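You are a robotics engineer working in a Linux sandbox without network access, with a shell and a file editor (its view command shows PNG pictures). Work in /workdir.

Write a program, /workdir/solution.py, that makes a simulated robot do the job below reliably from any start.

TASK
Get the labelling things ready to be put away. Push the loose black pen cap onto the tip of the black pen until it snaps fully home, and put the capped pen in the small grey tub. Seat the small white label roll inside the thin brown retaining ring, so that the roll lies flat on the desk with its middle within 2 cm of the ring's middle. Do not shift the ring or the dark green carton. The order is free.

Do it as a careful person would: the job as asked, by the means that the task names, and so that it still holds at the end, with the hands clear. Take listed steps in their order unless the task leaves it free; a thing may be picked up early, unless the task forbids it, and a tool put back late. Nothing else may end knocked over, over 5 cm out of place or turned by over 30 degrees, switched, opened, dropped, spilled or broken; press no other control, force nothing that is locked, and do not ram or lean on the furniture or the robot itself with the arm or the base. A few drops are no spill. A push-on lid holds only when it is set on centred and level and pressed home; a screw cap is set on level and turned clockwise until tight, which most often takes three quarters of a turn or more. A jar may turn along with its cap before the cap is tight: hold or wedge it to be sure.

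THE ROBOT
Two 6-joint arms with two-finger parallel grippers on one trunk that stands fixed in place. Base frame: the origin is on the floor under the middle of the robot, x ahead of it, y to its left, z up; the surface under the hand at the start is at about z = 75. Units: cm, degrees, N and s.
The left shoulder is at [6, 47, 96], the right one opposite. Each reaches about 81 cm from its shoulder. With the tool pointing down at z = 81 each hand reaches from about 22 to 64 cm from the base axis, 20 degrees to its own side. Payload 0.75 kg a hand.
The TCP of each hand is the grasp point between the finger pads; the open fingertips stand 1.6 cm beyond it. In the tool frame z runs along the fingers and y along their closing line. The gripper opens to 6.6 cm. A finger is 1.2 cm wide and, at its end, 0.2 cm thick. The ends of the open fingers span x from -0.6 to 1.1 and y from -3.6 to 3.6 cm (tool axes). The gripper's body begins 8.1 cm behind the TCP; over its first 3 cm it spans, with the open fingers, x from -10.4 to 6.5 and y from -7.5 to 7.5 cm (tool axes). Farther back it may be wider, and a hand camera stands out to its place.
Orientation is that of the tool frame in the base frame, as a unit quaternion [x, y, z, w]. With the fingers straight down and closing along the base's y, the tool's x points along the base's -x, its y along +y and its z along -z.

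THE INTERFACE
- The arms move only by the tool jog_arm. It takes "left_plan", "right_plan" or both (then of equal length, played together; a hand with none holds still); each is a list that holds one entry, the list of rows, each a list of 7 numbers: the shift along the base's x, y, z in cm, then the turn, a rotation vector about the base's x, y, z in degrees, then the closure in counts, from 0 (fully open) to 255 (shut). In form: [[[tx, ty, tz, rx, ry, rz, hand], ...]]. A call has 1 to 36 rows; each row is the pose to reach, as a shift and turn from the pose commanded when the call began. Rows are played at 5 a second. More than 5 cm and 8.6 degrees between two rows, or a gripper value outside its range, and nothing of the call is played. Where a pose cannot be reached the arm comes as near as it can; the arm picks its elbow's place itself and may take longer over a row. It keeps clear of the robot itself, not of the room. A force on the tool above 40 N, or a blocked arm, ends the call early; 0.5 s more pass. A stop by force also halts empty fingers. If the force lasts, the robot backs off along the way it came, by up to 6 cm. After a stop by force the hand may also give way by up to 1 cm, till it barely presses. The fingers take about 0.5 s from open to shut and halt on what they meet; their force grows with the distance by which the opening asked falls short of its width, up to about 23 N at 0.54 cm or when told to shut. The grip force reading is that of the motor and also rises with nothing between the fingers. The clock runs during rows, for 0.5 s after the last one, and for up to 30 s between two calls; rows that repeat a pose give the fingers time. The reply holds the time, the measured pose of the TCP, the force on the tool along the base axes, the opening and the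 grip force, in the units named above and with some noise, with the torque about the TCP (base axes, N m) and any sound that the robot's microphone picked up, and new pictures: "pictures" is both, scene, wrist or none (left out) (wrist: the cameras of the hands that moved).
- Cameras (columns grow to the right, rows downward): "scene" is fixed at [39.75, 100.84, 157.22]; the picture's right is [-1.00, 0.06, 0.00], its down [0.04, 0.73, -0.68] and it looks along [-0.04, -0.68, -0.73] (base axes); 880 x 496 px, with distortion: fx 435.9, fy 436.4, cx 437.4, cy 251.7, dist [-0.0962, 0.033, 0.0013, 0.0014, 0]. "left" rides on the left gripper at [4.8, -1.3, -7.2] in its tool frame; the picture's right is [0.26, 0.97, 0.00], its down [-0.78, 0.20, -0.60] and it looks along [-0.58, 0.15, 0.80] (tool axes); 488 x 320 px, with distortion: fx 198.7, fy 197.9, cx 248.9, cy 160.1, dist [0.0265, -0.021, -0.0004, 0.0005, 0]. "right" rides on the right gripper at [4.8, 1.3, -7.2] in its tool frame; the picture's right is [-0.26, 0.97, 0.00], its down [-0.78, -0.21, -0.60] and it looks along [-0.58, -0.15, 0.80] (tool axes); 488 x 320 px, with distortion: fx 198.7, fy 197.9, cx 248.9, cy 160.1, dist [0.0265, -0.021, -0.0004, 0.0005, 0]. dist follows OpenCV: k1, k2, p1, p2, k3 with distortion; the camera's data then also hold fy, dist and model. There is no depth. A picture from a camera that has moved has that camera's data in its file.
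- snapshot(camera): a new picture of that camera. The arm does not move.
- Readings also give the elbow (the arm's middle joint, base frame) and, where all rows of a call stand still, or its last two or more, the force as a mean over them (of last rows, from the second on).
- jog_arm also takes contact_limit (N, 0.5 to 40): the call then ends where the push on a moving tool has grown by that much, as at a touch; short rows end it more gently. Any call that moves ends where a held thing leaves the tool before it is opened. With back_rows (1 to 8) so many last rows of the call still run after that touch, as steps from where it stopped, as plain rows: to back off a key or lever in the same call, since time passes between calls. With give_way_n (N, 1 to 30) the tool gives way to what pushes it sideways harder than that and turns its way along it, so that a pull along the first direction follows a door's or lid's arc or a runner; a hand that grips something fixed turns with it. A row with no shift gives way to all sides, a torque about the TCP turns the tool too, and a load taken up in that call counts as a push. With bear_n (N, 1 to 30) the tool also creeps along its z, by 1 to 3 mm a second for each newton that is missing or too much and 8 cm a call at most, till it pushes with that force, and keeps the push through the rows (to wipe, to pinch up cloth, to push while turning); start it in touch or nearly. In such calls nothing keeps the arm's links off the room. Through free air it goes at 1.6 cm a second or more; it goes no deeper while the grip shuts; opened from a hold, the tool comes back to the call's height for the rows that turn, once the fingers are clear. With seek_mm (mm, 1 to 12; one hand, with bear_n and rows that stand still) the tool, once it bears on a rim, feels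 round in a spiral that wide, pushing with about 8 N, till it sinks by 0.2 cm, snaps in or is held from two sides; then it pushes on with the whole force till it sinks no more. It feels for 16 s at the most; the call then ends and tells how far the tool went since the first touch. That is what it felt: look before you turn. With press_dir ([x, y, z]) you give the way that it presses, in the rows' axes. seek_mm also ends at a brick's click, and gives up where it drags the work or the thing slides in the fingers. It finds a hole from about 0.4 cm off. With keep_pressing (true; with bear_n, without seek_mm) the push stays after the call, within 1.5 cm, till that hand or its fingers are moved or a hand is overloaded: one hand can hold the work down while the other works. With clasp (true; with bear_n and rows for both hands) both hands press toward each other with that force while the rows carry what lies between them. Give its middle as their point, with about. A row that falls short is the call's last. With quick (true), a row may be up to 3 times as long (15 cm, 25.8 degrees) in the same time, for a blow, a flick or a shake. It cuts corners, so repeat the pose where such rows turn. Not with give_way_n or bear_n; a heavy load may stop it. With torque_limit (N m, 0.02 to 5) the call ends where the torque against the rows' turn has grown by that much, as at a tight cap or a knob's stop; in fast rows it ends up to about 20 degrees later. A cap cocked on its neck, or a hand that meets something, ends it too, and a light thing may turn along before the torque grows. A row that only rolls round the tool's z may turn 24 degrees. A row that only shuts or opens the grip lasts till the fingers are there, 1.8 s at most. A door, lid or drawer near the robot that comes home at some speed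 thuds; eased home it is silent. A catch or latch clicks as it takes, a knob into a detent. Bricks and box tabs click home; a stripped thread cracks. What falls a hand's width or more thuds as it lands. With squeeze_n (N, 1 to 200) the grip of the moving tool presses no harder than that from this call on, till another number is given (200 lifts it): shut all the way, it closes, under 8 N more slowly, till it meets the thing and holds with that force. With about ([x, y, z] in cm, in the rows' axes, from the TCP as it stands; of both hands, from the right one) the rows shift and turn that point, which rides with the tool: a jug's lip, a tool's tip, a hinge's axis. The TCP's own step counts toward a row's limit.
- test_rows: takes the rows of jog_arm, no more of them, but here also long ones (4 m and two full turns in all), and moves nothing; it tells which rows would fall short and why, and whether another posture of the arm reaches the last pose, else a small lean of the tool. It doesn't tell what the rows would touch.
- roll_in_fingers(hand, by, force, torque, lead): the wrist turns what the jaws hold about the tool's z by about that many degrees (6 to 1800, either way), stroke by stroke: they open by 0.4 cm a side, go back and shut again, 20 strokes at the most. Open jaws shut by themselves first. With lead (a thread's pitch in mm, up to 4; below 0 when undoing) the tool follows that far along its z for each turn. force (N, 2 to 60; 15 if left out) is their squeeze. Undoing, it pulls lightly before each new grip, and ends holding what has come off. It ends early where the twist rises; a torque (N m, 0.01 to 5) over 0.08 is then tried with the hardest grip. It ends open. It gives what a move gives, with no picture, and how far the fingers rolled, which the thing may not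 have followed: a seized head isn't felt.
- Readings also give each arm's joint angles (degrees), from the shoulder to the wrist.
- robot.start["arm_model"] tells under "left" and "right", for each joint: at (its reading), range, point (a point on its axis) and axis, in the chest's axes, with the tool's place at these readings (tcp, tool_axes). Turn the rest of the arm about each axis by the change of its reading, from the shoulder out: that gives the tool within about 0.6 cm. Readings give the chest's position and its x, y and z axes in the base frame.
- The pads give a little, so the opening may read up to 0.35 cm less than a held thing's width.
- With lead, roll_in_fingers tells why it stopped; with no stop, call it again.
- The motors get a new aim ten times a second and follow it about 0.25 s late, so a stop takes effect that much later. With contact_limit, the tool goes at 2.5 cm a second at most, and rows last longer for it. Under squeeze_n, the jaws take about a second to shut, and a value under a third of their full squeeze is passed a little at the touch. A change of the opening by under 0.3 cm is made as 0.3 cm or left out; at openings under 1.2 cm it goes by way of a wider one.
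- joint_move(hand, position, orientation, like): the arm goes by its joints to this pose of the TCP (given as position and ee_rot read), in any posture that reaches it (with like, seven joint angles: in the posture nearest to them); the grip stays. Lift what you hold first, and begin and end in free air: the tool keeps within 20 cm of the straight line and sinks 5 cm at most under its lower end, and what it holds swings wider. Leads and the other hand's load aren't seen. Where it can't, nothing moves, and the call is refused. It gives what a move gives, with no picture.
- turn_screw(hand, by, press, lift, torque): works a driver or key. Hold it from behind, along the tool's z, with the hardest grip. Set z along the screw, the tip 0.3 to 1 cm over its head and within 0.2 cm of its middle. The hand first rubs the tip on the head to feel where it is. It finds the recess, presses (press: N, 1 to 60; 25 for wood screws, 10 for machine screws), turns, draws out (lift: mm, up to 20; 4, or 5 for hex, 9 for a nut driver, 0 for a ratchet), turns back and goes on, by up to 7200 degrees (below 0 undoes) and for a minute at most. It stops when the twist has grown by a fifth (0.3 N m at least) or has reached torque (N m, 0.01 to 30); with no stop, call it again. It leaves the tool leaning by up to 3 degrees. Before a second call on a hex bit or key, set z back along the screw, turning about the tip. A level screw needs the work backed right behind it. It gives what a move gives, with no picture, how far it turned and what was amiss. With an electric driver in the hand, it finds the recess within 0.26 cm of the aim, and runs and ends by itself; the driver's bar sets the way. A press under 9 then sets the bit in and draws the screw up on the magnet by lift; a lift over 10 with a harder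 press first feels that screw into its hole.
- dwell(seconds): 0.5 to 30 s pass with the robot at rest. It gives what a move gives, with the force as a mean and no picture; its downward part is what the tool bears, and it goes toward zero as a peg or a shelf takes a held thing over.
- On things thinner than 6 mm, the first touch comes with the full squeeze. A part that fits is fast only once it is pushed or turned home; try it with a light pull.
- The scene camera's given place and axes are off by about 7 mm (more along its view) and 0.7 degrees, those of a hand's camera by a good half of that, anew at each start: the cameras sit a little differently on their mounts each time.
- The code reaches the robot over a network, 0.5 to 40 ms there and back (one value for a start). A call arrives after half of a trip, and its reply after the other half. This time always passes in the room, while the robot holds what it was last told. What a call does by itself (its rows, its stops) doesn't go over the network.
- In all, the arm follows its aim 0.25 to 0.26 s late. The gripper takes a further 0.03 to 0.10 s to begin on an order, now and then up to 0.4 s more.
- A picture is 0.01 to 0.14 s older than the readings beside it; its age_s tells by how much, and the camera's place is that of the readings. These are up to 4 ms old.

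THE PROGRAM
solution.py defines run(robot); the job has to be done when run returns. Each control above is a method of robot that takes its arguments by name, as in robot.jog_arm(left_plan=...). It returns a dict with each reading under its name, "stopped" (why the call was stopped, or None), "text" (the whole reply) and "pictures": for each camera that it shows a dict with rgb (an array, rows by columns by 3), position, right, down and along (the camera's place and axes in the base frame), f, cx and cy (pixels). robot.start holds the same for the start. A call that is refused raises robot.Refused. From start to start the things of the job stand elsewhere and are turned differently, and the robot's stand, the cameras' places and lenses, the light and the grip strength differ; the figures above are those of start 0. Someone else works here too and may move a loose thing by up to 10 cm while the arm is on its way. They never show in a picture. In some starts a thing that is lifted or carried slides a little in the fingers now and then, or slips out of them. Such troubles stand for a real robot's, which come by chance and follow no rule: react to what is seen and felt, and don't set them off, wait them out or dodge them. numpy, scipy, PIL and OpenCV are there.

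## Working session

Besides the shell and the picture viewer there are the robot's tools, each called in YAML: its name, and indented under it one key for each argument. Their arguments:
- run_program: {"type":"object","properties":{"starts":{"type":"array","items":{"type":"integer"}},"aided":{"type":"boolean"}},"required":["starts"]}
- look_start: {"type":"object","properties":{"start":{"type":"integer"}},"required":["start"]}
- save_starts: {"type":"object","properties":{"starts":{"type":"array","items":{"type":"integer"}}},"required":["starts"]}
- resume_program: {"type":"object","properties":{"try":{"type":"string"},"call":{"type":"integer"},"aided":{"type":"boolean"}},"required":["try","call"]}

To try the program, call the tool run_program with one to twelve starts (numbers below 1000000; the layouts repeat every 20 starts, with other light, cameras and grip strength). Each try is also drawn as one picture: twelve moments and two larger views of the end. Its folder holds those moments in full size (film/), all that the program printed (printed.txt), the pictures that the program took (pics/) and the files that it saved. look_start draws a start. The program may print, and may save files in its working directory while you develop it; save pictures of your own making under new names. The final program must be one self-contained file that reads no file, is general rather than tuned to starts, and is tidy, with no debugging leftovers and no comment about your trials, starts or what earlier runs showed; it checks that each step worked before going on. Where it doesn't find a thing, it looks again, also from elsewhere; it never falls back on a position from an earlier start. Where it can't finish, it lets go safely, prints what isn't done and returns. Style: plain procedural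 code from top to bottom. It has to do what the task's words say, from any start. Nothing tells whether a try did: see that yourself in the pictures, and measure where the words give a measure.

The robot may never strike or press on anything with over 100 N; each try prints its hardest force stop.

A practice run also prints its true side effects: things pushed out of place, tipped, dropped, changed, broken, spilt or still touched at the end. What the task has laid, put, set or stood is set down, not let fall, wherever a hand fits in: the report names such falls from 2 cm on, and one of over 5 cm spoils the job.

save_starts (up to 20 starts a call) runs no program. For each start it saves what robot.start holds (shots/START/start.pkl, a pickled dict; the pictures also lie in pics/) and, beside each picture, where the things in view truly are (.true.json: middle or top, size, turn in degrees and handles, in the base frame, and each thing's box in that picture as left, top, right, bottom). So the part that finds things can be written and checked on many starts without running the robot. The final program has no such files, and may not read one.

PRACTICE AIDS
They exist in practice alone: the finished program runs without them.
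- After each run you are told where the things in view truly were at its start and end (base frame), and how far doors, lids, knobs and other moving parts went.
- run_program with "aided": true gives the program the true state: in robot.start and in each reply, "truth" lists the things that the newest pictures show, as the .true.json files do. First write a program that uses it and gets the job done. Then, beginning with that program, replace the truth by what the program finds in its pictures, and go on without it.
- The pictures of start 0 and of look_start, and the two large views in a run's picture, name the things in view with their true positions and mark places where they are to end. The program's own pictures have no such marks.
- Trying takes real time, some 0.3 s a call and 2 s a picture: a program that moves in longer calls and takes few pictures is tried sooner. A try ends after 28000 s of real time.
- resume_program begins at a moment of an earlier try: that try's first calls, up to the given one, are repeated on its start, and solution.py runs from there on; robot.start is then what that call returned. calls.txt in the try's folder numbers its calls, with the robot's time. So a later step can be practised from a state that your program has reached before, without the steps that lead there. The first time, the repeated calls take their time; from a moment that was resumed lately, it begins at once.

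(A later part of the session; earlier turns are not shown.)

```bash
cd /workdir; cat src/b_camera.py src/c_shapes.py
```

```text
# ------------------------------------------------------------------- cameras

# A finger's outline in the tool frame; y counts from half the gap outwards.
FINGER_EDGES = np.array([[[0.85, 0.11, 1.6], [1.49, 1.48, -1.6]],
                         [[-0.12, -0.04, 1.6], [0.85, -0.04, 1.6]],
                         [[-1.87, 0.43, -3.4], [-0.12, -0.04, 1.6]]])
FINGER_HULL = np.array([[0.85, -0.04, 1.6], [0.85, 0.11, 1.6], [-0.12, -0.04, 1.6], [-3.0, 0.7, -6.5],
                        [1.5, 1.5, -1.6], [2.2, 0.3, -2.5], [2.4, 2.4, -3.0], [2.4, 2.6, -6.5], [2.4, 0.7, -6.5]])


def view_of(reply, hand):
    picture = reply["pictures"][hand]
    left, _, right = np.linalg.svd(np.array([picture[key] for key in ("right", "down", "along")]).T)
    place, axes = chain(hand, ARMS[hand]["read"])[:2]
    lens = np.array([[picture["f"], 0, picture["cx"]], [0, picture["fy"], picture["cy"]], [0, 0, 1]])
    view = dict(hand=hand, read=ARMS[hand]["read"], gap=ARMS[hand]["gap"], rgb=picture["rgb"],
                lens=lens, dist=np.array(picture["dist"], float),
                seat=axes.T @ (picture["position"] - place), seat_axes=axes.T @ left @ right)
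    view["soft"] = cv2.GaussianBlur(picture["rgb"].astype(np.float32), (0, 0), 0.6)
    view["grey"], view["black"] = tones(place_camera(view))
    return view


def tones(view):
    """How colourless and how like black plastic each pixel is, from 0 to 1; the fingers tell the colour cast."""
    tone = np.log(cv2.GaussianBlur(view["soft"], (0, 0), 0.6) + 12)
    light = cv2.morphologyEx(view["soft"].mean(2), cv2.MORPH_OPEN, np.ones((5, 5), np.uint8))
    fingers = (view["free"] == 0) & (light <= np.median(light[view["free"] == 0]))
    tone -= np.median(tone[fingers], axis=0)
    colour = (np.maximum(tone @ [-0.5, 1, -0.5] + 0.015, 0) / 0.1
              + np.maximum(np.abs(tone @ [1, 0, -1] + 0.08) - 0.12, 0) / 0.3)
    bright = np.maximum(light / np.percentile(light, 93) - 0.42, 0) / 0.45
    return np.clip([1.3 - colour, 1 - colour - bright], 0, 1).astype(np.float32)


def look(robot, hand):
    return view_of(robot.snapshot(camera=hand), hand)


def place_camera(view):
    """Put a view's camera where the calibration has it."""
    arm = ARMS[view["hand"]]
    view["tcp"], view["tool"], view["hinges"], view["points"] = chain(view["hand"], view["read"] + arm["offset"])
    view["eye"] = view["tcp"] + view["tool"] @ (view["seat"] + arm["mount"][:3])
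    view["axes"] = view["tool"] @ turn(arm["mount"][3:]) @ view["seat_axes"]
    view["free"] = free_area(view)
    return view


def project(view, points):
    """Pixels of points; those behind the camera fall far outside the picture."""
    local = (np.asarray(points, float) - view["eye"]) @ view["axes"]
    x, y = (np.clip(local[..., i] / np.maximum(local[..., 2], 1e-3), -50, 50) for i in (0, 1))
    k1, k2, p1, p2, k3 = view["dist"]
    square = np.minimum(x * x + y * y, 2.6)
    gain = 1 + square * (k1 + square * (k2 + square * k3))
    x, y = (x * gain + 2 * p1 * x * y + p2 * (square + 2 * x * x),
            y * gain + 2 * p2 * x * y + p1 * (square + 2 * y * y))
    lens = view["lens"]
    return np.stack([x * lens[0, 0] + lens[0, 2], y * lens[1, 1] + lens[1, 2]], -1)


def rays(view, pixels):
    ideal = cv2.undistortPoints(np.asarray(pixels, float).reshape(-1, 1, 2), view["lens"], view["dist"])
    return unit(np.c_[ideal.reshape(-1, 2), np.ones(len(ideal))] @ view["axes"].T)


def finger_points(tcp, tool, gap, shape, side):
    return tcp + ((shape + [0, gap / 2, 0]) * [1, side, 1]) @ tool.T


def blot(view, mask, points, margin):
    """Clear a mask within the hull of some points."""
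    pixels = project(view, points[(points - view["eye"]) @ view["axes"][:, 2] > 0.2])
    if len(pixels) > 2:
        hull = cv2.convexHull(np.round(pixels).astype(np.int32))
        cv2.fillConvexPoly(mask, hull, 0)
        cv2.polylines(mask, [hull], True, 0, 2 * margin + 1)


def free_area(view):
    """The part of the picture that the hand's own fingers leave free."""
    mask = np.zeros(view["rgb"].shape[:2], np.uint8)
    mask[2:-2, 2:-2] = 1
    for side in (-1, 1):
        blot(view, mask, finger_points(view["tcp"], view["tool"], view["gap"], FINGER_HULL, side), 4)
    return mask


def sample(image, pixels):
    if image.ndim == 3:
        return np.stack([sample(image[..., i], pixels) for i in range(image.shape[2])], -1)
    return map_coordinates(image, [pixels[..., 1], pixels[..., 0]], order=1, mode="nearest")


def peak(scores, offsets):
    """For each row of scores the offset of the best, between samples, and that score."""
    rows, best = np.arange(len(scores)), np.clip(scores.argmax(1), 1, scores.shape[1] - 2)
    before, top, after = scores[rows, best - 1], scores[rows, best], scores[rows, best + 1]
    between = np.clip(0.5 * (before - after) / np.minimum(before - 2 * top + after, -1e-9), -1, 1)
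    return offsets[best] + between * (offsets[1] - offsets[0]), top


def soften(errors, scale):
    """Residuals whose squares make a Cauchy loss."""
    return np.sign(errors) * scale * np.sqrt(np.log1p((errors / scale) ** 2))


# --------------------------------------------------------------- calibration

def mount_from_fingers(views):
    """A camera's mount error, and the weight of that finding, from the open fingers' outline."""
    bright = np.percentile([view["soft"].mean(2) for view in views], 85, axis=0)
    view = dict(views[0])
    shares = np.linspace(0.1, 0.9, 12)[:, None]
    edge = np.vstack([a + (b - a) * shares for a, b in FINGER_EDGES])
    ahead = edge + 0.02 * np.repeat(FINGER_EDGES[:, 1] - FINGER_EDGES[:, 0], len(shares), 0)
    middle = np.c_[np.full(len(edge), 0.4), np.zeros(len(edge)), np.minimum(edge[:, 2], 1.0)]
    edge, ahead, middle = (np.vstack([finger_points(0, np.eye(3), view["gap"], shape, side) for side in (-1, 1)])
                           for shape in (edge, ahead, middle))

    def seen(mount, points):
        view["eye"], view["axes"] = view["seat"] + mount[:3], turn(mount[3:]) @ view["seat_axes"]
        return project(view, points)

    mount = np.zeros(6)
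    for span in (24, 16, 8, 4, 2):
        pixels = seen(mount, edge)
        normals = unit(seen(mount, ahead) - pixels)[:, ::-1] * [1, -1]
        normals *= np.sign(((pixels - seen(mount, middle)) * normals).sum(1))[:, None]
        offsets = np.arange(-span - 1, span + 1.1, 0.5)
        profile = sample(bright, pixels[:, None] + normals[:, None] * offsets[:, None])
        offset, _ = peak(profile[:, 2:] - profile[:, :-2], offsets[1:-1])
        found = pixels + normals * offset[:, None]
        fit = least_squares(lambda m: np.r_[soften(((seen(m, edge) - found) * normals).sum(1), span / 4) * 0.7,
                                            m / 0.3], mount)
        mount = fit.x
    return mount, fit.jac.T @ fit.jac


def spots_of(view):
    if "spots" not in view:
        grey = np.sqrt(cv2.GaussianBlur(view["rgb"].astype(np.float32).mean(2), (0, 0), 0.5))
        grey = np.clip(grey * 235 / np.percentile(grey, 98), 0, 255).astype(np.uint8)
        sift = cv2.SIFT_create(1200, contrastThreshold=0.015, enable_precise_upscale=True)
        keys, marks = sift.detectAndCompute(grey, cv2.erode(view["free"], np.ones((15, 15), np.uint8)))
        if marks is None:
            return np.zeros((0, 3)), np.zeros((0, 128), np.float32)
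        local = rays(view, [key.pt for key in keys]) @ view["axes"]
        view["spots"] = local / local[:, 2:], np.sqrt(marks / marks.sum(1, keepdims=True))
    return view["spots"]


def on_desk(view, local):
    """Where lines of sight, given in the camera's axes, come down among the things on the desk."""
    sight = unit(local @ view["axes"].T)
    return view["eye"] + sight * ((77.0 - view["eye"][2]) / np.minimum(sight[:, 2:], -0.15))


def tracks_in(views):
    """Spots that several views show, each as a list of (view, spot)."""
    parent = {}

    def root(item):
        while parent.setdefault(item, item) != item:
            item = parent[item]
        return item

    for i, j in itertools.combinations(range(len(views)), 2):
        (here, marks), (there, others) = spots_of(views[i]), spots_of(views[j])
        if min(len(here), len(there)) < 10:
            continue
        pairs = np.array([(best.queryIdx, best.trainIdx) for best, second in
                          cv2.BFMatcher().knnMatch(marks, others, k=2) if best.distance < 0.78 * second.distance])
        if len(pairs) < 10:
            continue
        apart = on_desk(views[i], here[pairs[:, 0]]) - on_desk(views[j], there[pairs[:, 1]])
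        pairs = pairs[np.linalg.norm(apart, axis=1) < 16]
        if len(pairs) < 10:
            continue
        _, agree = cv2.findEssentialMat(here[pairs[:, 0], :2], there[pairs[:, 1], :2], np.eye(3),
                                        cv2.RANSAC, 0.999, 0.005)
        if agree is not None and agree.sum() >= 9:
            for a, b in pairs[agree.ravel() > 0]:
                parent[root((i, a))] = root((j, b))
    tracks = {}
    for item in list(parent):
        tracks.setdefault(root(item), []).append(item)
    return [track for track in tracks.values() if len({view for view, _ in track}) == len(track)]


def calibrate(views):
    """Bundle adjustment for both arms' joint offsets and camera mounts.

    Tells how many spots each view has that agree with the result.
    """
    tracks = tracks_in(views)
    if len(tracks) < 20:
        return np.zeros(len(views))
    spots = np.array([np.median([on_desk(views[i], spots_of(views[i])[0][[k]])[0] for i, k in track], axis=0)
                      for track in tracks])
    guess = spots.copy()
    seen_in = np.array([i for track in tracks for i, _ in track])
    seen_spot = np.repeat(np.arange(len(tracks)), [len(track) for track in tracks])
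    seen_at = np.array([spots_of(views[i])[0][k, :2] for track in tracks for i, k in track])
    column = np.array([12 * HANDS.index(view["hand"]) for view in views])[seen_in]
    focal = views[0]["lens"][0, 0]
    prior, centre = np.zeros((24, 24)), np.zeros(24)
    for first, hand in zip((0, 12), HANDS):
        prior[first:first + 6, first:first + 6] = np.diag(np.array([1.5, 1.0, 1.5, 3.0, 3.0, 3.0]) ** -2)
        centre[first + 6:first + 12], prior[first + 6:first + 12, first + 6:first + 12] = ARMS[hand]["fingers"]
    for step in range(36):
        eye, axes, tool, hinges, points = (np.array([view[key] for view in views])[seen_in]
                                           for key in ("eye", "axes", "tool", "hinges", "points"))
        sight = spots[seen_spot] - eye
        local = np.einsum("nij,ni->nj", axes, sight)
        depth = np.maximum(local[:, 2:], 3.0)
        errors = (local[:, :2] / depth - seen_at) * focal
        scale = max(0.5, 20 * 0.8 ** step)
        weight = 1.5 / np.sqrt(1 + (errors ** 2).sum(1) / scale ** 2) / (2 * scale) ** 0.5
        by_spot = (axes[:, :, :2] - axes[:, :, 2:] * (local[:, :2] / depth)[:, None]) * (focal / depth[:, None])
        by_spot = by_spot.transpose(0, 2, 1) * weight[:, None, None]
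        tool_axes = tool.transpose(0, 2, 1)
        motions = np.concatenate([np.radians(np.cross(hinges, spots[seen_spot][:, None] - points)), tool_axes,
                                  np.radians(np.cross(tool_axes, sight[:, None]))], 1)
        by_arm = np.zeros((len(errors), 2, 24))
        for first in (0, 12):
            by_arm[column == first, :, first:first + 12] = -(by_spot @ motions.transpose(0, 2, 1))[column == first]
        weighted = errors * weight[:, None]
        own = np.tile(np.eye(3) * 0.002, (len(spots), 1, 1))
        shared, pull = np.zeros((len(spots), 3, 24)), 0.002 * (spots - guess)
        np.add.at(own, seen_spot, by_spot.transpose(0, 2, 1) @ by_spot)
        np.add.at(shared, seen_spot, by_spot.transpose(0, 2, 1) @ by_arm)
        np.add.at(pull, seen_spot, np.einsum("nki,nk->ni", by_spot, weighted))
        own = np.linalg.inv(own)
        state = np.concatenate([np.r_[ARMS[hand]["offset"], ARMS[hand]["mount"]] for hand in HANDS])
        rows, reduced = by_arm.reshape(-1, 24), (own @ shared).reshape(-1, 24)
        change = -np.linalg.solve(rows.T @ rows + prior - shared.reshape(-1, 24).T @ reduced,
                                  rows.T @ weighted.ravel() + prior @ (state - centre) - reduced.T @ pull.ravel())
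        spots -= np.einsum("nij,nj->ni", own, pull + shared @ change)
        for hand, values in zip(HANDS, (state + change).reshape(2, 12)):
            ARMS[hand]["offset"], ARMS[hand]["mount"] = values[:6], values[6:]
        for view in views:
            place_camera(view)
    return np.bincount(seen_in[np.linalg.norm(errors, axis=1) < 0.8], minlength=len(views))


# -------------------------------------------------------------------- shapes
# Each gives the edges that an eye sees, as points and tangents in the thing's own frame.

# Radius along x, which points to the pen's tip and to the cap's mouth.
PEN_PROFILE = np.array([[-6.4, 0.48], [1.6, 0.48], [5.05, 0.46], [5.25, 0.3], [5.7, 0.19]])
PEN_RINGS = [(-6.4, 0.48, -1), (-5.4, 0.48, 0), (1.6, 0.48, 0), (5.7, 0.19, 0)]
NOSE_PROFILE = np.array([[1.0, 0.46], [5.1, 0.45], [5.15, 0.33], [5.65, 0.22], [5.7, 0.17], [6.4, 0.04]])
NOSE_RINGS = [(5.1, 0.45, 0), (5.65, 0.22, 0), (1.6, 0.47, 0)]
TIP, SHOULDER, MOUTH, BORE = 6.4, 5.1, 1.8, 0.35
CAP_PROFILE = np.array([[-1.8, 0.33], [-1.0, 0.49], [1.8, 0.5]])
CAP_RINGS = [(-1.8, 0.33, -1), (1.8, 0.5, 1)]
CLIP_PROFILE = np.array([[-1.15, 0.11], [2.35, 0.11]])
CLIP_AT = np.array([0.0, 0.68, 0.0])
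CARTON = np.array([16.5, 10.0, 10.3])
TUB = np.array([12.8, 9.8, 6.0])
ROLL_RADIUS, CORE_RADIUS, ROLL_HEIGHT = 4.0, 1.25, 3.6
RING_RADIUS = 4.75
AXIS = np.array([1.0, 0.0, 0.0])


def joined(parts):
    return tuple(np.vstack(column) for column in zip(*parts))


def circle(radius, count):
    angles = np.linspace(0, 2 * np.pi, count, endpoint=False)
    outward = np.c_[np.cos(angles), np.sin(angles), np.zeros(count)]
    return outward * radius, np.cross(UP, outward)


def lathe_edges(profile, rings, eye):
    """The outline of a turned part; its tangents run the same way round it."""
    along = np.arange(profile[0, 0] + 0.1, profile[-1, 0], 0.2)
    radius = np.interp(along, *profile.T)
    slope = np.gradient(radius, along)[:, None]
    across = unit(np.cross(AXIS, eye))
    parts = [(np.outer(along, AXIS) + side * np.outer(radius, across), -side * AXIS - slope * across)
             for side in (-1, 1)]
    for at, radius, end in rings:
        points, tangents = (np.roll(part, 1, axis=1) for part in circle(radius, int(72 * radius)))
        half = -1 if end * (eye[0] - at) > 0 else 1
        shown = half * points @ unit(eye * [0, 1, 1]) > 0.3 * radius
        parts.append((points[shown] + at * AXIS, tangents[shown] * half * (end or 1)))
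    return joined(parts)


def pen_edges(eye):
    return lathe_edges(PEN_PROFILE, PEN_RINGS, eye)


def front_edges(eye):
    """The front half of the pen from close by."""
    return lathe_edges(NOSE_PROFILE, NOSE_RINGS, eye)


def nose_edges(eye):
    """The pen's nose alone; its metal point counts twice."""
    points, tangents = front_edges(eye)
    return joined([(points[points[:, 0] > least], tangents[points[:, 0] > least]) for least in (4.6, 5.6)])


def shell_edges(eye):
    """The cap without its clip."""
    return lathe_edges(CAP_PROFILE, CAP_RINGS, eye)


def mouth_edges(eye):
    points, tangents = (np.roll(part, 1, axis=1) for part in circle(BORE, 24))
    return points + MOUTH * AXIS, tangents


def cap_edges(eye):
    """The common outline of the cap's body and its clip."""
    body, body_tangents = shell_edges(eye)
    clip, clip_tangents = lathe_edges(CLIP_PROFILE, [], eye - CLIP_AT)
    clip += CLIP_AT

    def outside(points, tangents, profile):
        sight = unit(eye - points)
        points = points + 0.15 * np.cross(sight, tangents)
        nearest = points - sight * ((points * sight)[:, 1:].sum(1) / (sight[:, 1:] ** 2).sum(1))[:, None]
        return np.linalg.norm(nearest[:, 1:], axis=1) > np.interp(nearest[:, 0], *profile.T, -1, -1) + 0.02

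    of_body = outside(body - CLIP_AT, body_tangents, CLIP_PROFILE)
    of_clip = outside(clip, clip_tangents, CAP_PROFILE)
    return joined([(body[of_body], body_tangents[of_body]), (clip[of_clip], clip_tangents[of_clip])])


def carton_edges(eye):
    """The outline of the box, and the edges of its top; the origin is the top's middle."""
    parts, middle = [], -UP * CARTON / 2
    for length, first, second in ((0, 1, 2), (1, 0, 2), (2, 0, 1)):
        for signs in itertools.product((-1, 1), repeat=2):
            corner = np.zeros(3)
            corner[[first, second]] = signs * CARTON[[first, second]] / 2
            facing = (eye - middle - corner)[[first, second]] * signs > 0
            if facing.sum() == 1:
                steps = np.arange(0.6, CARTON[length] - 0.4, 0.6) - CARTON[length] / 2
                tangents = np.tile(np.eye(3)[length], (len(steps), 1))
                parts.append((middle + corner + tangents * steps[:, None], tangents))
    return joined(parts)


def tub_edges(eye):
    """The rim, with its rounded corners; the origin is the rim's middle."""
    corners, tangents = circle(1.3, 16)
    half = TUB[:2] / 2 - 1.3
    corners[:, :2] += np.sign(np.round(corners[:, :2], 6)) * half
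    parts = [(corners, tangents)]
    for length, side in itertools.product((0, 1), (-1, 1)):
        steps = np.linspace(-half[length], half[length], int(4 * half[length]))
        tangents = np.tile(np.eye(3)[length], (len(steps), 1))
        parts.append((tangents * steps[:, None] + np.eye(3)[1 - length] * side * TUB / 2, tangents))
    return joined(parts)


def roll_edges(eye):
    """The top's outer and inner edge, and the near side of the foot; the origin is the top's middle."""
    rim, tangents = circle(ROLL_RADIUS, 48)
    near = (rim * (eye - rim)).sum(1) > ROLL_RADIUS * 2
    return joined([(rim, tangents), circle(CORE_RADIUS, 20), (rim[near] - UP * ROLL_HEIGHT, tangents[near])])


def ring_edges(eye):
    return circle(RING_RADIUS, 72)


# ------------------------------------------------------------------- fitting

def edge_scores(view, pixels, normals, offsets, edges):
    """How much of an edge lies at each offset across a contour.

    The ring is a thin dark line, and the cap is told from what is round it by its blackness.
    """
    wide = np.r_[offsets[0] - [2.0, 1.5, 1.0, 0.5], offsets, offsets[-1] + [0.5, 1.0, 1.5, 2.0]]
    across = pixels[:, None] + normals[:, None] * wide[:, None]
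    along = (normals[:, ::-1] * [1, -1])[:, None]
    image = view["black" if edges is cap_edges else "soft"]
    profile = np.mean([sample(image, across + step * along) for step in (-1.5, 0, 1.5)], axis=0)
    free = sample(view["free"], across[:, 4:-4]) > 0
    if edges is cap_edges:
        return np.maximum(profile[:, 1:-7] - profile[:, 7:-1], 0) * free * 1.4
    if edges is mouth_edges:
        light = np.log(profile.mean(2) + 4)
        return np.clip(light[:, 1:-7] - light[:, 7:-1], 0, 1.2) * free * 0.8
    if edges is ring_edges:
        change = np.maximum((np.minimum(profile[:, 8:], profile[:, :-8]) - profile[:, 4:-4]).mean(2), 0) * 3
    else:
        change = np.linalg.norm(profile[:, 5:-3] - profile[:, 3:-5], axis=2)
    change /= np.sqrt(profile.mean((1, 2)) + 30)[:, None]
    return change / (change + 0.8) * free


def contour(view, edges, place, axes):
    """A thing's edges in a view: pixels, normals, and how each moves along its normal with the pose."""
    points, tangents = edges((view["eye"] - place) @ axes)
    points, tangents = points @ axes.T, tangents @ axes.T
    pixels = project(view, place + points)
    shown = sample(view["free"], pixels) > 0
    points, tangents, pixels = points[shown], tangents[shown], pixels[shown]
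    normals = unit(project(view, place + points + 0.01 * tangents) - pixels)[:, ::-1] * [1, -1]
    slopes = np.stack([((project(view, place + points + 0.01 * axis) - pixels) * normals).sum(1) * 100
                       for axis in np.eye(3)], 1)
    return pixels, normals, np.c_[slopes @ axes, np.radians(np.cross(points, slopes)) @ axes]


def fit_edges(views, edges, place, axes, spread, search=True):
    """Fit a shape to the edges in some views, from a pose that is known to within spread.

    The spread is three shifts and three turns in the thing's own axes. Gives the pose, the
    mean strength of the edges found, and how many points of them the views show.
    """
    spread = np.array(spread, float) + 1e-4
    state, chance = np.zeros(6 + 2 * len(views)), np.random.default_rng(0)
    prior = np.diag(np.r_[spread, np.full(2 * len(views), 0.7 if len(views) > 1 else 0.01)] ** -2)
    for span in ([16] if search else []) + [3, 2, 1.5, 1.5, 1.5]:
        offsets, rows, scores = np.arange(-span - 0.5, span + 0.6, 0.5), [], []
        for k, view in enumerate(views):
            pixels, normals, slopes = contour(view, edges, place + axes @ state[:3], axes @ turn(state[3:6]))
            scores.append(edge_scores(view, pixels + state[6 + 2 * k:8 + 2 * k], normals, offsets, edges))
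            rows.append(np.c_[slopes, np.kron(np.eye(len(views))[k], normals)])
        rows, scores = np.vstack(rows), np.vstack(scores)
        if len(rows) < 12:
            return place, axes, 0.0, 0
        if span > 3:
            scores = cv2.GaussianBlur(scores, (7, 1), 1.5)
            for scale in (1.0, 0.5, 0.25):
                tries = state[:6] + chance.normal(size=(1500, 6)) * spread * scale
                tries[0] = state[:6]
                at = np.clip(np.round((tries @ rows[:, :6].T - offsets[0]) * 2), 0, len(offsets) - 1).astype(int)
                worth = scores[np.arange(len(scores)), at].mean(1) - 0.004 * ((tries / spread) ** 2).sum(1)
                state[:6] = tries[worth.argmax()]
            continue
        found, strength = peak(scores * np.exp(-0.15 * (offsets / span) ** 2), offsets)
        change = np.zeros(len(state))
        for _ in range(4):
            weights = 2 * strength ** 2 / (1 + ((found - rows @ change) / (0.3 * span)) ** 2)
            change = np.linalg.solve((rows.T * weights) @ rows + prior, (rows.T * weights) @ found - prior @ state)
        state += change
    support = np.mean(strength * (np.abs(found - rows @ change) < 0.9))
    return place + axes @ state[:3], axes @ turn(state[3:6]), support, len(rows)
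```

```bash
cd /workdir; cat src/d_find.py src/e_plan.py
```

```text
# ------------------------------------------------------------------- finding

DESK = 75.0
CELL = 0.2
GRID = np.stack(np.meshgrid(np.arange(24.0, 72.0, CELL), np.arange(-54.0, 54.0, CELL), indexing="ij"), -1)
# For each thing: its edges, its origin's height over what it lies on, the headings to try,
# and the least match and edge strength that count as found.
SHAPES = {"carton": (carton_edges, CARTON[2], range(0, 180, 3), 0.25, 0.55),
          "tub": (tub_edges, TUB[2], range(0, 180, 4), 0.3, 0.5),
          "roll": (roll_edges, ROLL_HEIGHT, [0], 0.35, 0.55),
          "ring": (ring_edges, 0.1, [0], 0.2, 0.4),
          "pen": (pen_edges, 0.5, range(0, 360, 3), 0.17, 0.56),
          "cap": (cap_edges, 0.5, range(0, 360, 8), 0.22, 0.62)}
# Strips (from x, to x, at y) in pairs: the pen is lighter at the first, the cap blacker.
CONTRASTS = {"pen": [((-5.1, -4.0, 0), (-6.2, -5.7, 0)), ((-5.1, -4.0, 0), (2.0, 3.2, 0)),
                     ((0.3, 1.2, 0), (2.0, 3.2, 0)), ((0.3, 1.2, 0), (3.5, 4.8, 0))],
             "cap": [((-0.5, 1.4, 0), (-0.5, 1.5, 1.2)), ((-1.4, 0.0, 0), (-0.5, 1.5, -0.9)),
                     ((0.6, 1.4, 0), (2.4, 3.0, 0)), ((-1.4, 0.0, 0), (-3.0, -2.4, 0))]}
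THINGS = {}


def box_corners(place, axes, size):
    return place + (np.array(list(itertools.product((-0.5, 0.5), (-0.5, 0.5), (-1, 0)))) * size) @ axes.T


def edge_map(views, height, name):
    """The edges that views agree on in a level plane, as vectors at twice their angle."""
    grid = np.dstack([GRID, np.full(GRID.shape[:2], height)])
    total, weights = np.zeros(GRID.shape, np.float32), np.full(GRID.shape[:2], 0.3, np.float32)
    for view in views:
        pixels = project(view, grid).astype(np.float32)
        sight = view["eye"] - grid
        distance = np.linalg.norm(sight, axis=2)
        weight = cv2.erode(cv2.remap(view["free"], pixels, None, cv2.INTER_NEAREST), np.ones((5, 5), np.uint8))
        weight = weight * np.clip(30 * sight[..., 2] / distance ** 2, 0, 1) ** 2
        image = np.dstack([view["black"] * 2] * 3) if name == "cap" else np.sqrt(view["soft"] + 30)
        fine = cv2.remap(image, cv2.resize(pixels, None, fx=2, fy=2), None, cv2.INTER_LINEAR)
        image = cv2.resize(fine, None, fx=0.5, fy=0.5, interpolation=cv2.INTER_AREA)
        by_x, by_y = cv2.Sobel(image, -1, 0, 1), cv2.Sobel(image, -1, 1, 0)
        doubled = np.dstack([(by_x ** 2 - by_y ** 2).sum(2), 2 * (by_x * by_y).sum(2)])
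        total += doubled * (weight / ((by_x ** 2 + by_y ** 2).sum(2) + 4.0))[..., None]
        weights += weight
    return cv2.GaussianBlur(total / weights[..., None], (0, 0), 1.0)


def contrast(views, name, places, headings):
    """How well the colours fit a thing at each of some places, from 0 to 1."""
    if name not in CONTRASTS:
        return np.ones(len(places))
    pairs, angles = np.array(CONTRASTS[name]), np.radians(headings)[:, None, None, None]
    x, y = np.linspace(pairs[..., 0], pairs[..., 1], 4, axis=-1), pairs[..., 2:]
    points = places[:, None, None, None] + np.stack([x * np.cos(angles) - y * np.sin(angles),
                                                     x * np.sin(angles) + y * np.cos(angles), 0 * x * angles], -1)
    total, weights = 0.0, 1e-3
    for view in views:
        pixels = project(view, points)
        sight = view["eye"] - places
        weight = (sample(view["free"], pixels) > 0).all((2, 3)) * (30 * sight[:, 2:] / (sight ** 2).sum(1)[:, None]) ** 2
        image = view["black"] * 1.4 if name == "cap" else np.log(view["soft"].mean(2) + 12) * 2.4
        values = sample(image, pixels).mean(3)
        grey = sample(view["grey"], pixels).mean(3).min(2) if name == "pen" else 1
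        total, weights = total + weight * grey * np.clip(values[..., 0] - values[..., 1], -1, 1.5), weights + weight
    return np.clip(total / weights, 0, 1).min(1)


def candidates(views, name, height, allowed):
    """The few places and headings where a thing best matches the views at a height."""
    if not allowed.any():
        return []
    edges, _, headings = SHAPES[name][:3]
    field, scores = edge_map(views, height, name), []
    points, tangents = edges(UP * 1000)
    half = int(np.linalg.norm(points, axis=1).max() / CELL) + 2
    for heading in headings:
        cells = np.round(points @ turn(UP * heading).T / CELL).astype(int) + half
        angles = 2 * np.radians(heading_of(tangents.T) + heading + 90)
        kernel = np.zeros((2 * half + 1, 2 * half + 1, 2), np.float32)
        np.add.at(kernel, (cells[:, 0], cells[:, 1]), np.c_[np.cos(angles), np.sin(angles)] / len(points))
        scores.append(sum(cv2.filter2D(field[..., i], -1, kernel[..., i]) for i in (0, 1)) * allowed)
    scores = np.array(scores)
    which, row, column = np.unravel_index(np.argpartition(-scores.ravel(), 8000)[:8000], scores.shape)
    places, headings = np.c_[GRID[row, column], np.full(len(row), height)], np.array(headings)[which]
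    scores = scores[which, row, column] * contrast(views, name, places, headings)
    found = []
    while len(found) < 3 and scores.max() > 0.08:
        best = scores.argmax()
        found.append((places[best], headings[best], scores[best]))
        scores[(np.linalg.norm(places - places[best], axis=1) < 1.5) & (np.cos(np.radians(headings - headings[best])) > 0.5)] = 0
    return found


def rests(name):
    """The levels that a thing may lie on, each with the cells of the grid where it may."""
    free = (GRID[..., 0] > 28) & (GRID[..., 0] < 68)
    if name == "carton":
        return [(DESK, free)]
    place, axes = THINGS["carton"]
    on_carton = (np.abs((GRID - place[:2]) @ axes[:2, :2]) < CARTON[:2] / 2).all(2)
    if name == "cap" and "pen" in THINGS:
        pen, pen_axes = THINGS["pen"]
        free &= (np.abs((GRID - pen[:2]) @ pen_axes[:2, :2]) > [6.0, 0.9]).any(2)
    levels = [(place[2] - CARTON[2], free & ~on_carton)]
    return levels + [(place[2], free & on_carton)] * (name in CONTRASTS)


def find(views, name, within=None):
    """Find a thing in some views, within some way of where it last was, and note its pose.

    Tells whether it was found.
    """
    edges, rise, _, least_score, least_support = SHAPES[name]
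    height_spread = 0.12 if name in CONTRASTS else 0.3
    near = np.linalg.norm(GRID - THINGS[name][0][:2], axis=2) < within if within else True
    fits = []
    for level, allowed in rests(name):
        for place, heading, score in candidates(views, name, level + rise, allowed & near):
            for roll in (-22, -158) if name == "cap" else (0,):
                if score > least_score:
                    fit = fit_edges(views, edges, place, turn(UP * heading) @ turn(AXIS * roll),
                                    [0.25, 0.25, height_spread, 0.5, 0.5, 3])
                    fits.append((fit[2] * score ** 0.3, fit))
    fits = [(worth, fit) for worth, fit in fits if fit[2] > least_support]
    if fits:
        THINGS[name] = max(fits, key=lambda item: item[0])[1][:2]
    return bool(fits)


def shows(view, name):
    """Whether a view shows a thing where it is noted."""
    place, axes = THINGS[name]
    support = fit_edges([view], SHAPES[name][0], place, axes, [0.1, 0.1, 0.1, 0.5, 0.5, 1], False)[2]
    return support > 0.8 * SHAPES[name][4] and contrast([view], name, place[None], [heading_of(axes[:, 0])])[0] > 0.3

# ------------------------------------------------------------------ planning

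def box_points(low, high):
    grid = np.array(list(itertools.product(*(np.linspace(a, b, 2 + int((b - a) / 1.2)) for a, b in zip(low, high)))))
    return grid[((grid == low) | (grid == high)).any(1)]


BODY = np.vstack([box_points([-10.4, -7.5, -12.0], [6.5, 7.5, -8.1]), box_points([-4, -4, -24], [4, 4, -12]),
                  box_points([3, -3, -8], [7.5, 3, -6])])
PAD_END = np.array([[-0.4, 0.0, 1.6], [0.85, 0.0, 1.6]])
FINGER = np.vstack([np.linspace(a, b, 2 + int(np.linalg.norm(b - a) / 0.5))
                    for a, b in itertools.combinations(np.vstack([FINGER_HULL, PAD_END]), 2)])
# Half the length and the radius of the room that each rod takes.
RODS = {"pen": (7.0, 0.5), "cap": (2.3, 0.7)}
BULK = {name: np.outer(np.linspace(-half, half, 15), AXIS) for name, (half, _) in RODS.items()}
BULK["roll"] = circle(ROLL_RADIUS, 16)[0] - UP * ROLL_HEIGHT


def beyond(excess):
    """The distance from a solid, given how far a point lies past each of its bounds."""
    return np.linalg.norm(np.maximum(excess, 0), axis=1) + np.minimum(excess.max(1), 0)


def distances(points, ignore=None):
    """How far each point is from the desk and the things on it."""
    result = points[:, 2] - desk_level()
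    for name in set(THINGS) - {"ring", ignore}:
        local = (points - THINGS[name][0]) @ THINGS[name][1]
        if name == "carton":
            excess = np.c_[np.abs(local[:, :2]) - CARTON[:2] / 2, local[:, 2]]
        elif name == "tub":
            excess = np.c_[np.abs(beyond(np.abs(local[:, :2]) - TUB[:2] / 2) + 0.3) - 0.3, local[:, 2]]
        elif name == "roll":
            radius = np.linalg.norm(local[:, :2], axis=1)
            excess = np.c_[np.maximum(radius - ROLL_RADIUS, CORE_RADIUS - radius), local[:, 2]]
        else:
            excess = np.c_[np.abs(local[:, 0]), np.linalg.norm(local[:, 1:], axis=1)] - RODS[name]
        result = np.minimum(result, beyond(excess))
    return result


def desk_level():
    return THINGS["carton"][0][2] - CARTON[2] if "carton" in THINGS else DESK


def fingers_at(place, axes, gap):
    return np.vstack([finger_points(place, axes, gap, FINGER, side) for side in (-1, 1)])


def held_pose(hand, place=None, axes=None):
    """Where the thing in a hand is, or will be with the tool at a pose."""
    if place is None:
        place, axes = pose(hand)
    _, seat, seat_axes = ARMS[hand]["held"]
    return place + axes @ seat, axes @ seat_axes


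def hold(hand, name, place, axes):
    """Note that a hand holds a thing which is now at a pose."""
    tcp, tool = pose(hand)
    ARMS[hand]["held"] = name, (place - tcp) @ tool, tool.T @ axes
    THINGS.pop(name, None)


def tool_for(hand, place, axes):
    """The tool's pose that brings the thing in a hand to a pose."""
    _, seat, seat_axes = ARMS[hand]["held"]
    tool = axes @ seat_axes.T
    return place - tool @ seat, tool


def clearance(hand, place, axes):
    """How far a hand at a pose, with what it holds, is from everything on the desk."""
    points = [place + BODY @ axes.T, fingers_at(place, axes, ARMS[hand]["gap"])]
    if ARMS[hand]["held"]:
        seat, seat_axes = held_pose(hand, place, axes)
        points.append(seat + BULK[ARMS[hand]["held"][0]] @ seat_axes.T)
    return distances(np.vstack(points)).min()


def raised(hand, place, axes, height):
    """A pose lifted to a height, and drawn towards the shoulder as far as the reach demands."""
    place = np.r_[place[:2], max(place[2], height)]
    inward = unit((ARMS[hand]["points"][1] - place + WRIST_LENGTH * axes[:, 2]) * [1, 1, 0])
    for _ in range(30):
        place = place + inward * 0.5 * (stretch(hand, place, axes) > REACH - 1)
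    return place, axes


def way_is_clear(hand, start, end):
    first, last = posture(hand, *start), posture(hand, *end)
    return first is not None and last is not None and all(
        clearance(hand, *chain(hand, joints)[:2]) > 1.8 for joints in np.linspace(first, last, 16))


def travel(robot, hand, place, axes):
    """Go to a pose by a way that leads over the things on the desk."""
    place = np.asarray(place, float)
    for height in np.arange(DESK, DESK + 36, 3.0):
        start, end = raised(hand, *pose(hand), height), raised(hand, place, axes, height)
        if way_is_clear(hand, start, end):
            break
    else:
        raise Trouble(f"the {hand} hand has no way to {np.round(place)}")
    if np.linalg.norm(start[0] - pose(hand)[0]) > 0.3:
        glide(robot, {hand: start}, 12)
    swing(robot, {hand: end})
    if np.linalg.norm(end[0] - place) > 0.3:
        glide(robot, {hand: (place, axes)}, 12)


def mirrored(hand, place, heading, tilt, roll, over):
    """A pose given for the left hand, for either hand."""
    side = SIDE[hand]
    return np.array(place) * [1.0, side, 1.0], lean(heading * side, tilt, roll * side, over)


def park(robot, hand):
    travel(robot, hand, *mirrored(hand, (42, 30, 100), -90, 45, 0, True))
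```

```bash
cd /workdir; cat src/f_look.py src/g_grasp.py src/h_join.py; cat dev/build.py dev/t3.py dev/t4.py dev/ld.py dev/show.py
```

```text
# ------------------------------------------------------------------- looking

SURVEY = [((36, 28, 108), 0, 0, 0, False), ((46, 33, 102), -45, 5, 10, False), ((32, 20, 101), -5, 25, 25, False),
          ((42, 16, 103), 35, 8, -10, False), ((43, 31, 103), -90, 40, 0, True), ((46, 24, 98), -90, 55, 55, True),
          ((46, 16, 99), -90, 45, 0, True), ((49, 15, 101), 0, 40, -15, True)]


def tour(robot, hands, shift=(0, 0, 0)):
    """Views of the whole desk."""
    views = []
    for place, *how in SURVEY:
        swing(robot, {hand: raised(hand, *mirrored(hand, np.add(place, shift), *how), 0) for hand in hands})
        views += [look(robot, hand) for hand in hands]
    return views


def survey(robot):
    """Calibrate the arms and their cameras, and find the things."""
    views = tour(robot, HANDS)
    for hand in HANDS:
        ARMS[hand]["fingers"] = mount_from_fingers([view for view in views if view["hand"] == hand])
    note(calibrate(views))
    for name in SHAPES:
        note(name, find(views, name), THINGS[name][0], heading_of(THINGS[name][1][:, 0]))


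def views_over(robot, hand, spot, height, offsets):
    """Views down on a spot; the offsets count away from the hand's shoulder and across that way."""
    heading, views = heading_of(spot - ARMS[hand]["points"][1]), []
    for offset in offsets:
        place = spot + turn(UP * heading) @ np.r_[offset, 0]
        travel(robot, hand, *raised(hand, place, lean(heading, 40, 0, True), height))
        views.append(look(robot, hand))
    return views


def search(robot, hand, name):
    """Look for a thing that is not where it was: first near that place, then farther off."""
    spot, height = THINGS[name][0], THINGS["carton"][0][2] + 8
    views = views_over(robot, hand, spot, height, [(-5, -5), (-5, 5), (2, 0)])
    if not find(views, name, 13):
        views += views_over(robot, hand, spot, height + 2, [(-10, -14), (4, -12), (4, 12), (-10, 14)])
        if not find(views, name, 25):
            raise Trouble(f"the {name} cannot be found")
    note("search", name, THINGS[name][0], heading_of(THINGS[name][1][:, 0]))


def refit_carton(views):
    place, axes, support, count = fit_edges(views, carton_edges, *THINGS["carton"], [0.4, 0.4, 0.4, 0.5, 0.5, 1])
    note("carton", place, support, count)
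    if support > 0.5 and count > 60:
        THINGS["carton"] = place, axes


# ------------------------------------------------------------------ grasping

ROD_GAP = 2.2
# The place along each rod where it is held while the two are joined.
JOIN_GRIP = {"pen": 0.7, "cap": 0.0}


def rod_grasp(hand, name, along, leans):
    """The first of some tool leans with which a hand can take a rod, as a pose of the tool, or None."""
    place, axes = THINGS[name]
    heading = heading_of(axes[:, 0])
    for about, tilt, roll, over in leans:
        tool = lean(heading + about, tilt, roll, over)
        up = turn(flat(heading + about) * roll) @ UP
        end = PAD_END @ tool.T
        lowest = end.mean(0) if tilt < 5 else end[(end @ up).argmin()]
        for depth in (0.4, 0.32, 0.24, 0.16):
            tcp = place + along * flat(heading) - depth * up - lowest
            fingers = np.vstack([fingers_at(tcp, tool, gap) for gap in (1.0, ROD_GAP)])
            if distances(fingers, name).min() > 0.0:
                break
        else:
            continue
        if distances(tcp + BODY @ tool.T, name).min() > 0.3 and posture(hand, tcp, tool) is not None:
            note("grasp", about, tilt, roll, over, depth)
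            return tcp, tool
    return None


def join_grasp(hand, name):
    """A grasp that leaves the working end of a rod free and in the camera's sight."""
    leans = [(0, tilt, roll, True) for roll in (0, -10, 10, -20, 20) for tilt in (45, 40, 35)]
    return rod_grasp(hand, name, JOIN_GRIP[name], leans)


def approach(robot, hand, name, plan):
    """Bring an open hand over a thing and see it closely there. Gives the planned grasp, or None."""
    for _ in range(5):
        grasp = plan(hand, name)
        if grasp is None:
            return None
        tcp, tool = grasp
        views = []
        for offset in (UP * 6 - tool[:, 1] * 3, UP * 6 + tool[:, 1] * 3, UP * 2.5 + tool[:, 2] * 1.5):
            stop = raised(hand, tcp + offset - tool[:, 2] * 1.5, tool, 0)
            glide(robot, {hand: stop}) if views else travel(robot, hand, *stop)
            views.append(look(robot, hand))
        refit_carton(views)
        if find(views, name, 2.0) and shows(views[-1], name):
            note("seen", name, THINGS[name][0], heading_of(THINGS[name][1][:, 0]))
            return plan(hand, name)
        search(robot, hand, name)
    raise Trouble(f"the {name} is not where it seemed to be")


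def lower(robot, hand, place, axes):
    """Come down to a pose close over a surface, without bearing on that."""
    glide(robot, {hand: (place + UP * 1.2, axes)})
    settle(robot, {hand: (place + UP * 0.5, axes)}, 0.12, 4)
    for _ in range(3):
        glide(robot, {hand: (place, axes)}, 2)
        note("down", pose(hand)[0] - place)
        if pose(hand)[0][2] - place[2] < 0.08:
            break


def holds(robot, hand):
    """Whether a hand still has its thing; if not, that is noted as lying under it."""
    arm = ARMS[hand]
    if arm["held"] and arm["gap"] < 0.4:
        THINGS[arm["held"][0]] = held_pose(hand)
        arm["held"] = None
        set_grip(robot, hand, OPEN)
    return bool(arm["held"])


def take_rod(robot, hand, name, plan):
    """Pick up the pen or the cap. Tells whether the plan had a grasp for it."""
    for _ in range(5):
        grasp = approach(robot, hand, name, plan)
        if grasp is None:
            return False
        set_grip(robot, hand, counts_for(ROD_GAP))
        lower(robot, hand, *grasp)
        look(robot, hand)
        set_grip(robot, hand, SHUT)
        hold(hand, name, *THINGS[name])
        note("gap", ARMS[hand]["gap"])
        look(robot, hand)
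        glide(robot, {hand: raised(hand, grasp[0] + UP * 5, grasp[1], 0)}, 5)
        look(robot, hand)
        if holds(robot, hand):
            return True
        search(robot, hand, name)
    raise Trouble(f"the {name} does not stay in the fingers")


# ------------------------------------------------------------------- joining

def gauge(robot):
    """Measure the pen and the cap in their hands with both cameras. Tells whether all was seen.

    Each view gives a plane that holds a rod's axis, so errors of the cameras' places shift both rods alike.
    """
    views = {hand: look(robot, hand) for hand in HANDS}
    return gauge_views(views)


def gauge_views(views, out=None):
    seen = True
    for hand, other in (HANDS, HANDS[::-1]):
        name, (place, axes) = ARMS[hand]["held"][0], held_pose(hand)
        own_edges, own_spread, edges, spread = GAUGES[name]
        fits = {hand: fit_edges([views[hand]], own_edges, place, axes, own_spread)}
        fits[other] = fit_edges([views[other]], edges, *fits[hand][:2], spread)
        if out is not None: out += [(views[hand], own_edges, *fits[hand][:2]), (views[other], edges, *fits[other][:2])]
        end = SHOULDER if name == "pen" else MOUTH
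        sights = {by: fit[0] + end * fit[1][:, 0] - views[by]["eye"] for by, fit in fits.items()}
        normals = {by: unit(np.cross(sights[by], fit[1][:, 0])) for by, fit in fits.items()}
        axis = unit(np.cross(*normals.values()))
        axis *= np.sign(axis @ axes[:, 0])
        reach = (views["left"]["eye"] - views["right"]["eye"]) @ normals["left"] / (sights["right"] @ normals["left"])
        place = views["right"]["eye"] + reach * sights["right"] - end * axis
        note("gauge", name, *[x for fit in fits.values() for x in fit[2:]], "moved", (place - held_pose(hand)[0]) @ axes, np.degrees(axis @ axes)[1:])
        hold(hand, name, place, turn(np.degrees(np.cross(axes[:, 0], axis))) @ axes)
        seen &= min(fit[2] for fit in fits.values()) > 0.4
    return seen


GAUGES = {"pen": (nose_edges, [0.2, 0.02, 0.02, 0, 0.1, 1.0], front_edges, [0.3, 0.3, 0.3, 0, 2, 2]),
          "cap": (shell_edges, [0.2, 0.08, 0.02, 0, 0.1, 1.5], mouth_edges, [0.3, 0.3, 0.3, 0, 0.1, 0.1])}


def centre_in_fingers(hand):
    """The shut fingers have laid a rod in the plane between them."""
    name, seat, axes = ARMS[hand]["held"]
    along = unit(axes[:, 0] * [1, 0, 1])
    across = np.array([0.0, -1.0, 0.0])
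    ARMS[hand]["held"] = name, seat * [1, 0, 1], np.c_[along, across, np.cross(along, across)]


def misfit():
    """Where the cap's mouth is in the pen's frame, and the angle between their axes."""
    (pen, pen_axes), (cap, cap_axes) = held_pose("left"), held_pose("right")
    mouth = (cap + MOUTH * cap_axes[:, 0] - pen) @ pen_axes
    return mouth, np.degrees(np.arcsin(np.linalg.norm(np.cross(pen_axes[:, 0], cap_axes[:, 0]))))


def cap_at(depth):
    """The right tool's pose that has the cap on the pen's axis, with its mouth at a place along the pen."""
    (pen, pen_axes), cap_axes = held_pose("left"), held_pose("right")[1]
    axes = turn(np.degrees(np.cross(cap_axes[:, 0], -pen_axes[:, 0]))) @ cap_axes
    return tool_for("right", pen + (depth + MOUTH) * pen_axes[:, 0], axes)
"""build.py [extra.py] [run call]: dev build into solution.py"""
import sys,glob,pickle,base64
s=''.join(open(f).read() for f in sorted(glob.glob('/workdir/src/*.py')))
a=sys.argv[1:]
if a and a[0].endswith('.py'): s+='\n'+open(a.pop(0)).read()
if a:
    L=pickle.load(open(a[0]+'/log.pkl','rb')); e=L[int(a[1])]; print(e[0],e[3]['stack'])
    s+="\n_STATE=%r\n"%base64.b64encode(pickle.dumps(e[3]['state'])).decode()
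s+=open('/workdir/dev/harness.py').read()
open('/workdir/solution.py','w').write(s); compile(s,'s','exec')
def run(robot):
    set_up(robot)
    survey(robot)
    park(robot,'right')
    take_rod(robot,'left','pen',join_grasp)
    park(robot,'left')
    take_rod(robot,'right','cap',join_grasp)
    J=np.array([44,3,94.])
    travel(robot,'right',J+[0,-6,0],lean(90,45,-28,True)); look(robot,'right')
    travel(robot,'left',J+[0,10,0],lean(-90,45,-52,True)); look(robot,'left'); look(robot,'right')
    for d in (3,1):
        goals={}
        for h,end,s in (('left',6.4,1),('right',1.8,-1)):
            p,a=held_pose(h); tcp,tool=pose(h)
            goals[h]=tcp+(J+[0,s*d/2,0]-(p+a[:,0]*end)),tool
        settle(robot,goals); look(robot,'left'); look(robot,'right')
def tr(robot):
    look(robot,'left'); v=robot.snapshot(camera='right')
    return [(x['centre'],x['yaw'],x['tilt']) for x in v['truth'] if x['name'] in('gel pen','pen cap')]
def run(robot):
    for h in HANDS: centre_in_fingers(h)
    for _ in range(3):
        note(gauge(robot),*misfit())
        settle(robot,{'right':cap_at(6.9)},0.04); note(*misfit())
    l0=pose('left'); axis=held_pose('left')[1][:,0]; r0=cap_at(6.9); force=0
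    for step in range(32):
        depth=misfit()[0][0]; c=(6.9-depth+0.16)/2
        for h,s in (('left',1),('right',-1)): ARMS[h]['push']=axis*s*force
        goals={'left':(l0[0]+axis*c,l0[1]),'right':(r0[0]-axis*c,r0[1])}
        r=glide(robot,goals,2)
        m,a=misfit()
        note('F',force,m,a,'L',pose('left')[0]-goals['left'][0],'R',pose('right')[0]-goals['right'][0],r['left_wrist_force'],r['right_wrist_force'],ARMS['left']['gap'],ARMS['right']['gap'])
        if step%2: note(tr(robot))
        if r['stopped']: break
        force=max(0,force+(2 if depth-m[0]<0.08 else -2 if depth-m[0]>0.25 else 0))
        if force>30: break
import pickle,sys,glob,numpy as np,cv2
np.set_printoptions(precision=2,suppress=True,linewidth=200)
def note(*a): print(*[np.round(x,2).tolist() if isinstance(x,(np.ndarray,float,np.floating)) else x for x in a])
for _f in sorted(glob.glob('/workdir/src/*.py')): exec(compile(open(_f).read(),_f,'exec'))
from mont import mont
class R0: pass
def load_run(path,cal=True):
    L=pickle.load(open(path+'/log.pkl','rb')); r=R0(); r.start=L[0][2]; set_up(r)
    if cal:
        for h in HANDS: ARMS[h]['offset'],ARMS[h]['mount']=L[-1][3]['cal'][h]
    V=[]
    for i,(n,kw,o,ex) in enumerate(L):
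        if 'left_ee_rot' in o: take_readings(o)
        if n=='snapshot' and kw['camera'] in HANDS:
            v=view_of(o,kw['camera']); v['call']=i; v['stack']=ex['stack']; v['truth']=o.get('truth'); V.append(v)
    return L,V
NAMES={'carton':'sealed cragfil carton','tub':'desk waste tub','roll':'small label roll','ring':'brown rubber band','pen':'gel pen','cap':'pen cap'}
def truth(L,upto=None):
    T={}
    for l in L[:upto]:
        for x in l[2].get('truth') or []: T[x['name']]=x
    out={}
    for k,n in NAMES.items():
        if n in T: out[k]=np.array(T[n]['centre'])+[0,0,{'carton':5.15,'tub':3,'roll':1.8}.get(k,0)],T[n].get('yaw',0),T[n].get('tilt',0)
    return out
import sys; sys.path.insert(0,'/workdir/dev')
from ld import *
L,V=load_run(sys.argv[1]); a,b=int(sys.argv[2]),int(sys.argv[3]); cols=int(sys.argv[4]) if len(sys.argv)>4 else 3
sc=float(sys.argv[5]) if len(sys.argv)>5 else 1
ims=[]
def box(v,im,c,s,yaw,col):
    R=turn([0,0,yaw]); P=np.array(list(itertools.product([-.5,.5],repeat=3)))*s@R.T+c
    for i in range(8):
        for j in range(i):
            if bin(i^j).count('1')==1:
                q=project(v,np.linspace(P[i],P[j],12))
                for x in q: 
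                    if abs(x).max()<2000: cv2.circle(im,tuple(np.round(x*16).astype(int)),8,col,-1,16,4)
for v in V[a:b]:
    im=np.ascontiguousarray(v['rgb'][...,::-1]).copy()
    if len(sys.argv)>6:
        cs,_=cv2.findContours(1-v['free'],cv2.RETR_LIST,cv2.CHAIN_APPROX_NONE); cv2.drawContours(im,cs,-1,(255,0,255),1)
        for t in v['truth'] or []:
            if t['name'] in ('sealed cragfil carton',): box(v,im,np.array(t['centre']),np.array(t['size']),t['yaw'],(0,0,255))
    ims.append(im)
mont(ims,cols,'/workdir/v/a.png',sc,0.8,[f"{a+i} {v['hand'][0]} c{v['call']}" for i,v in enumerate(V[a:b])])
print(len(V))
```

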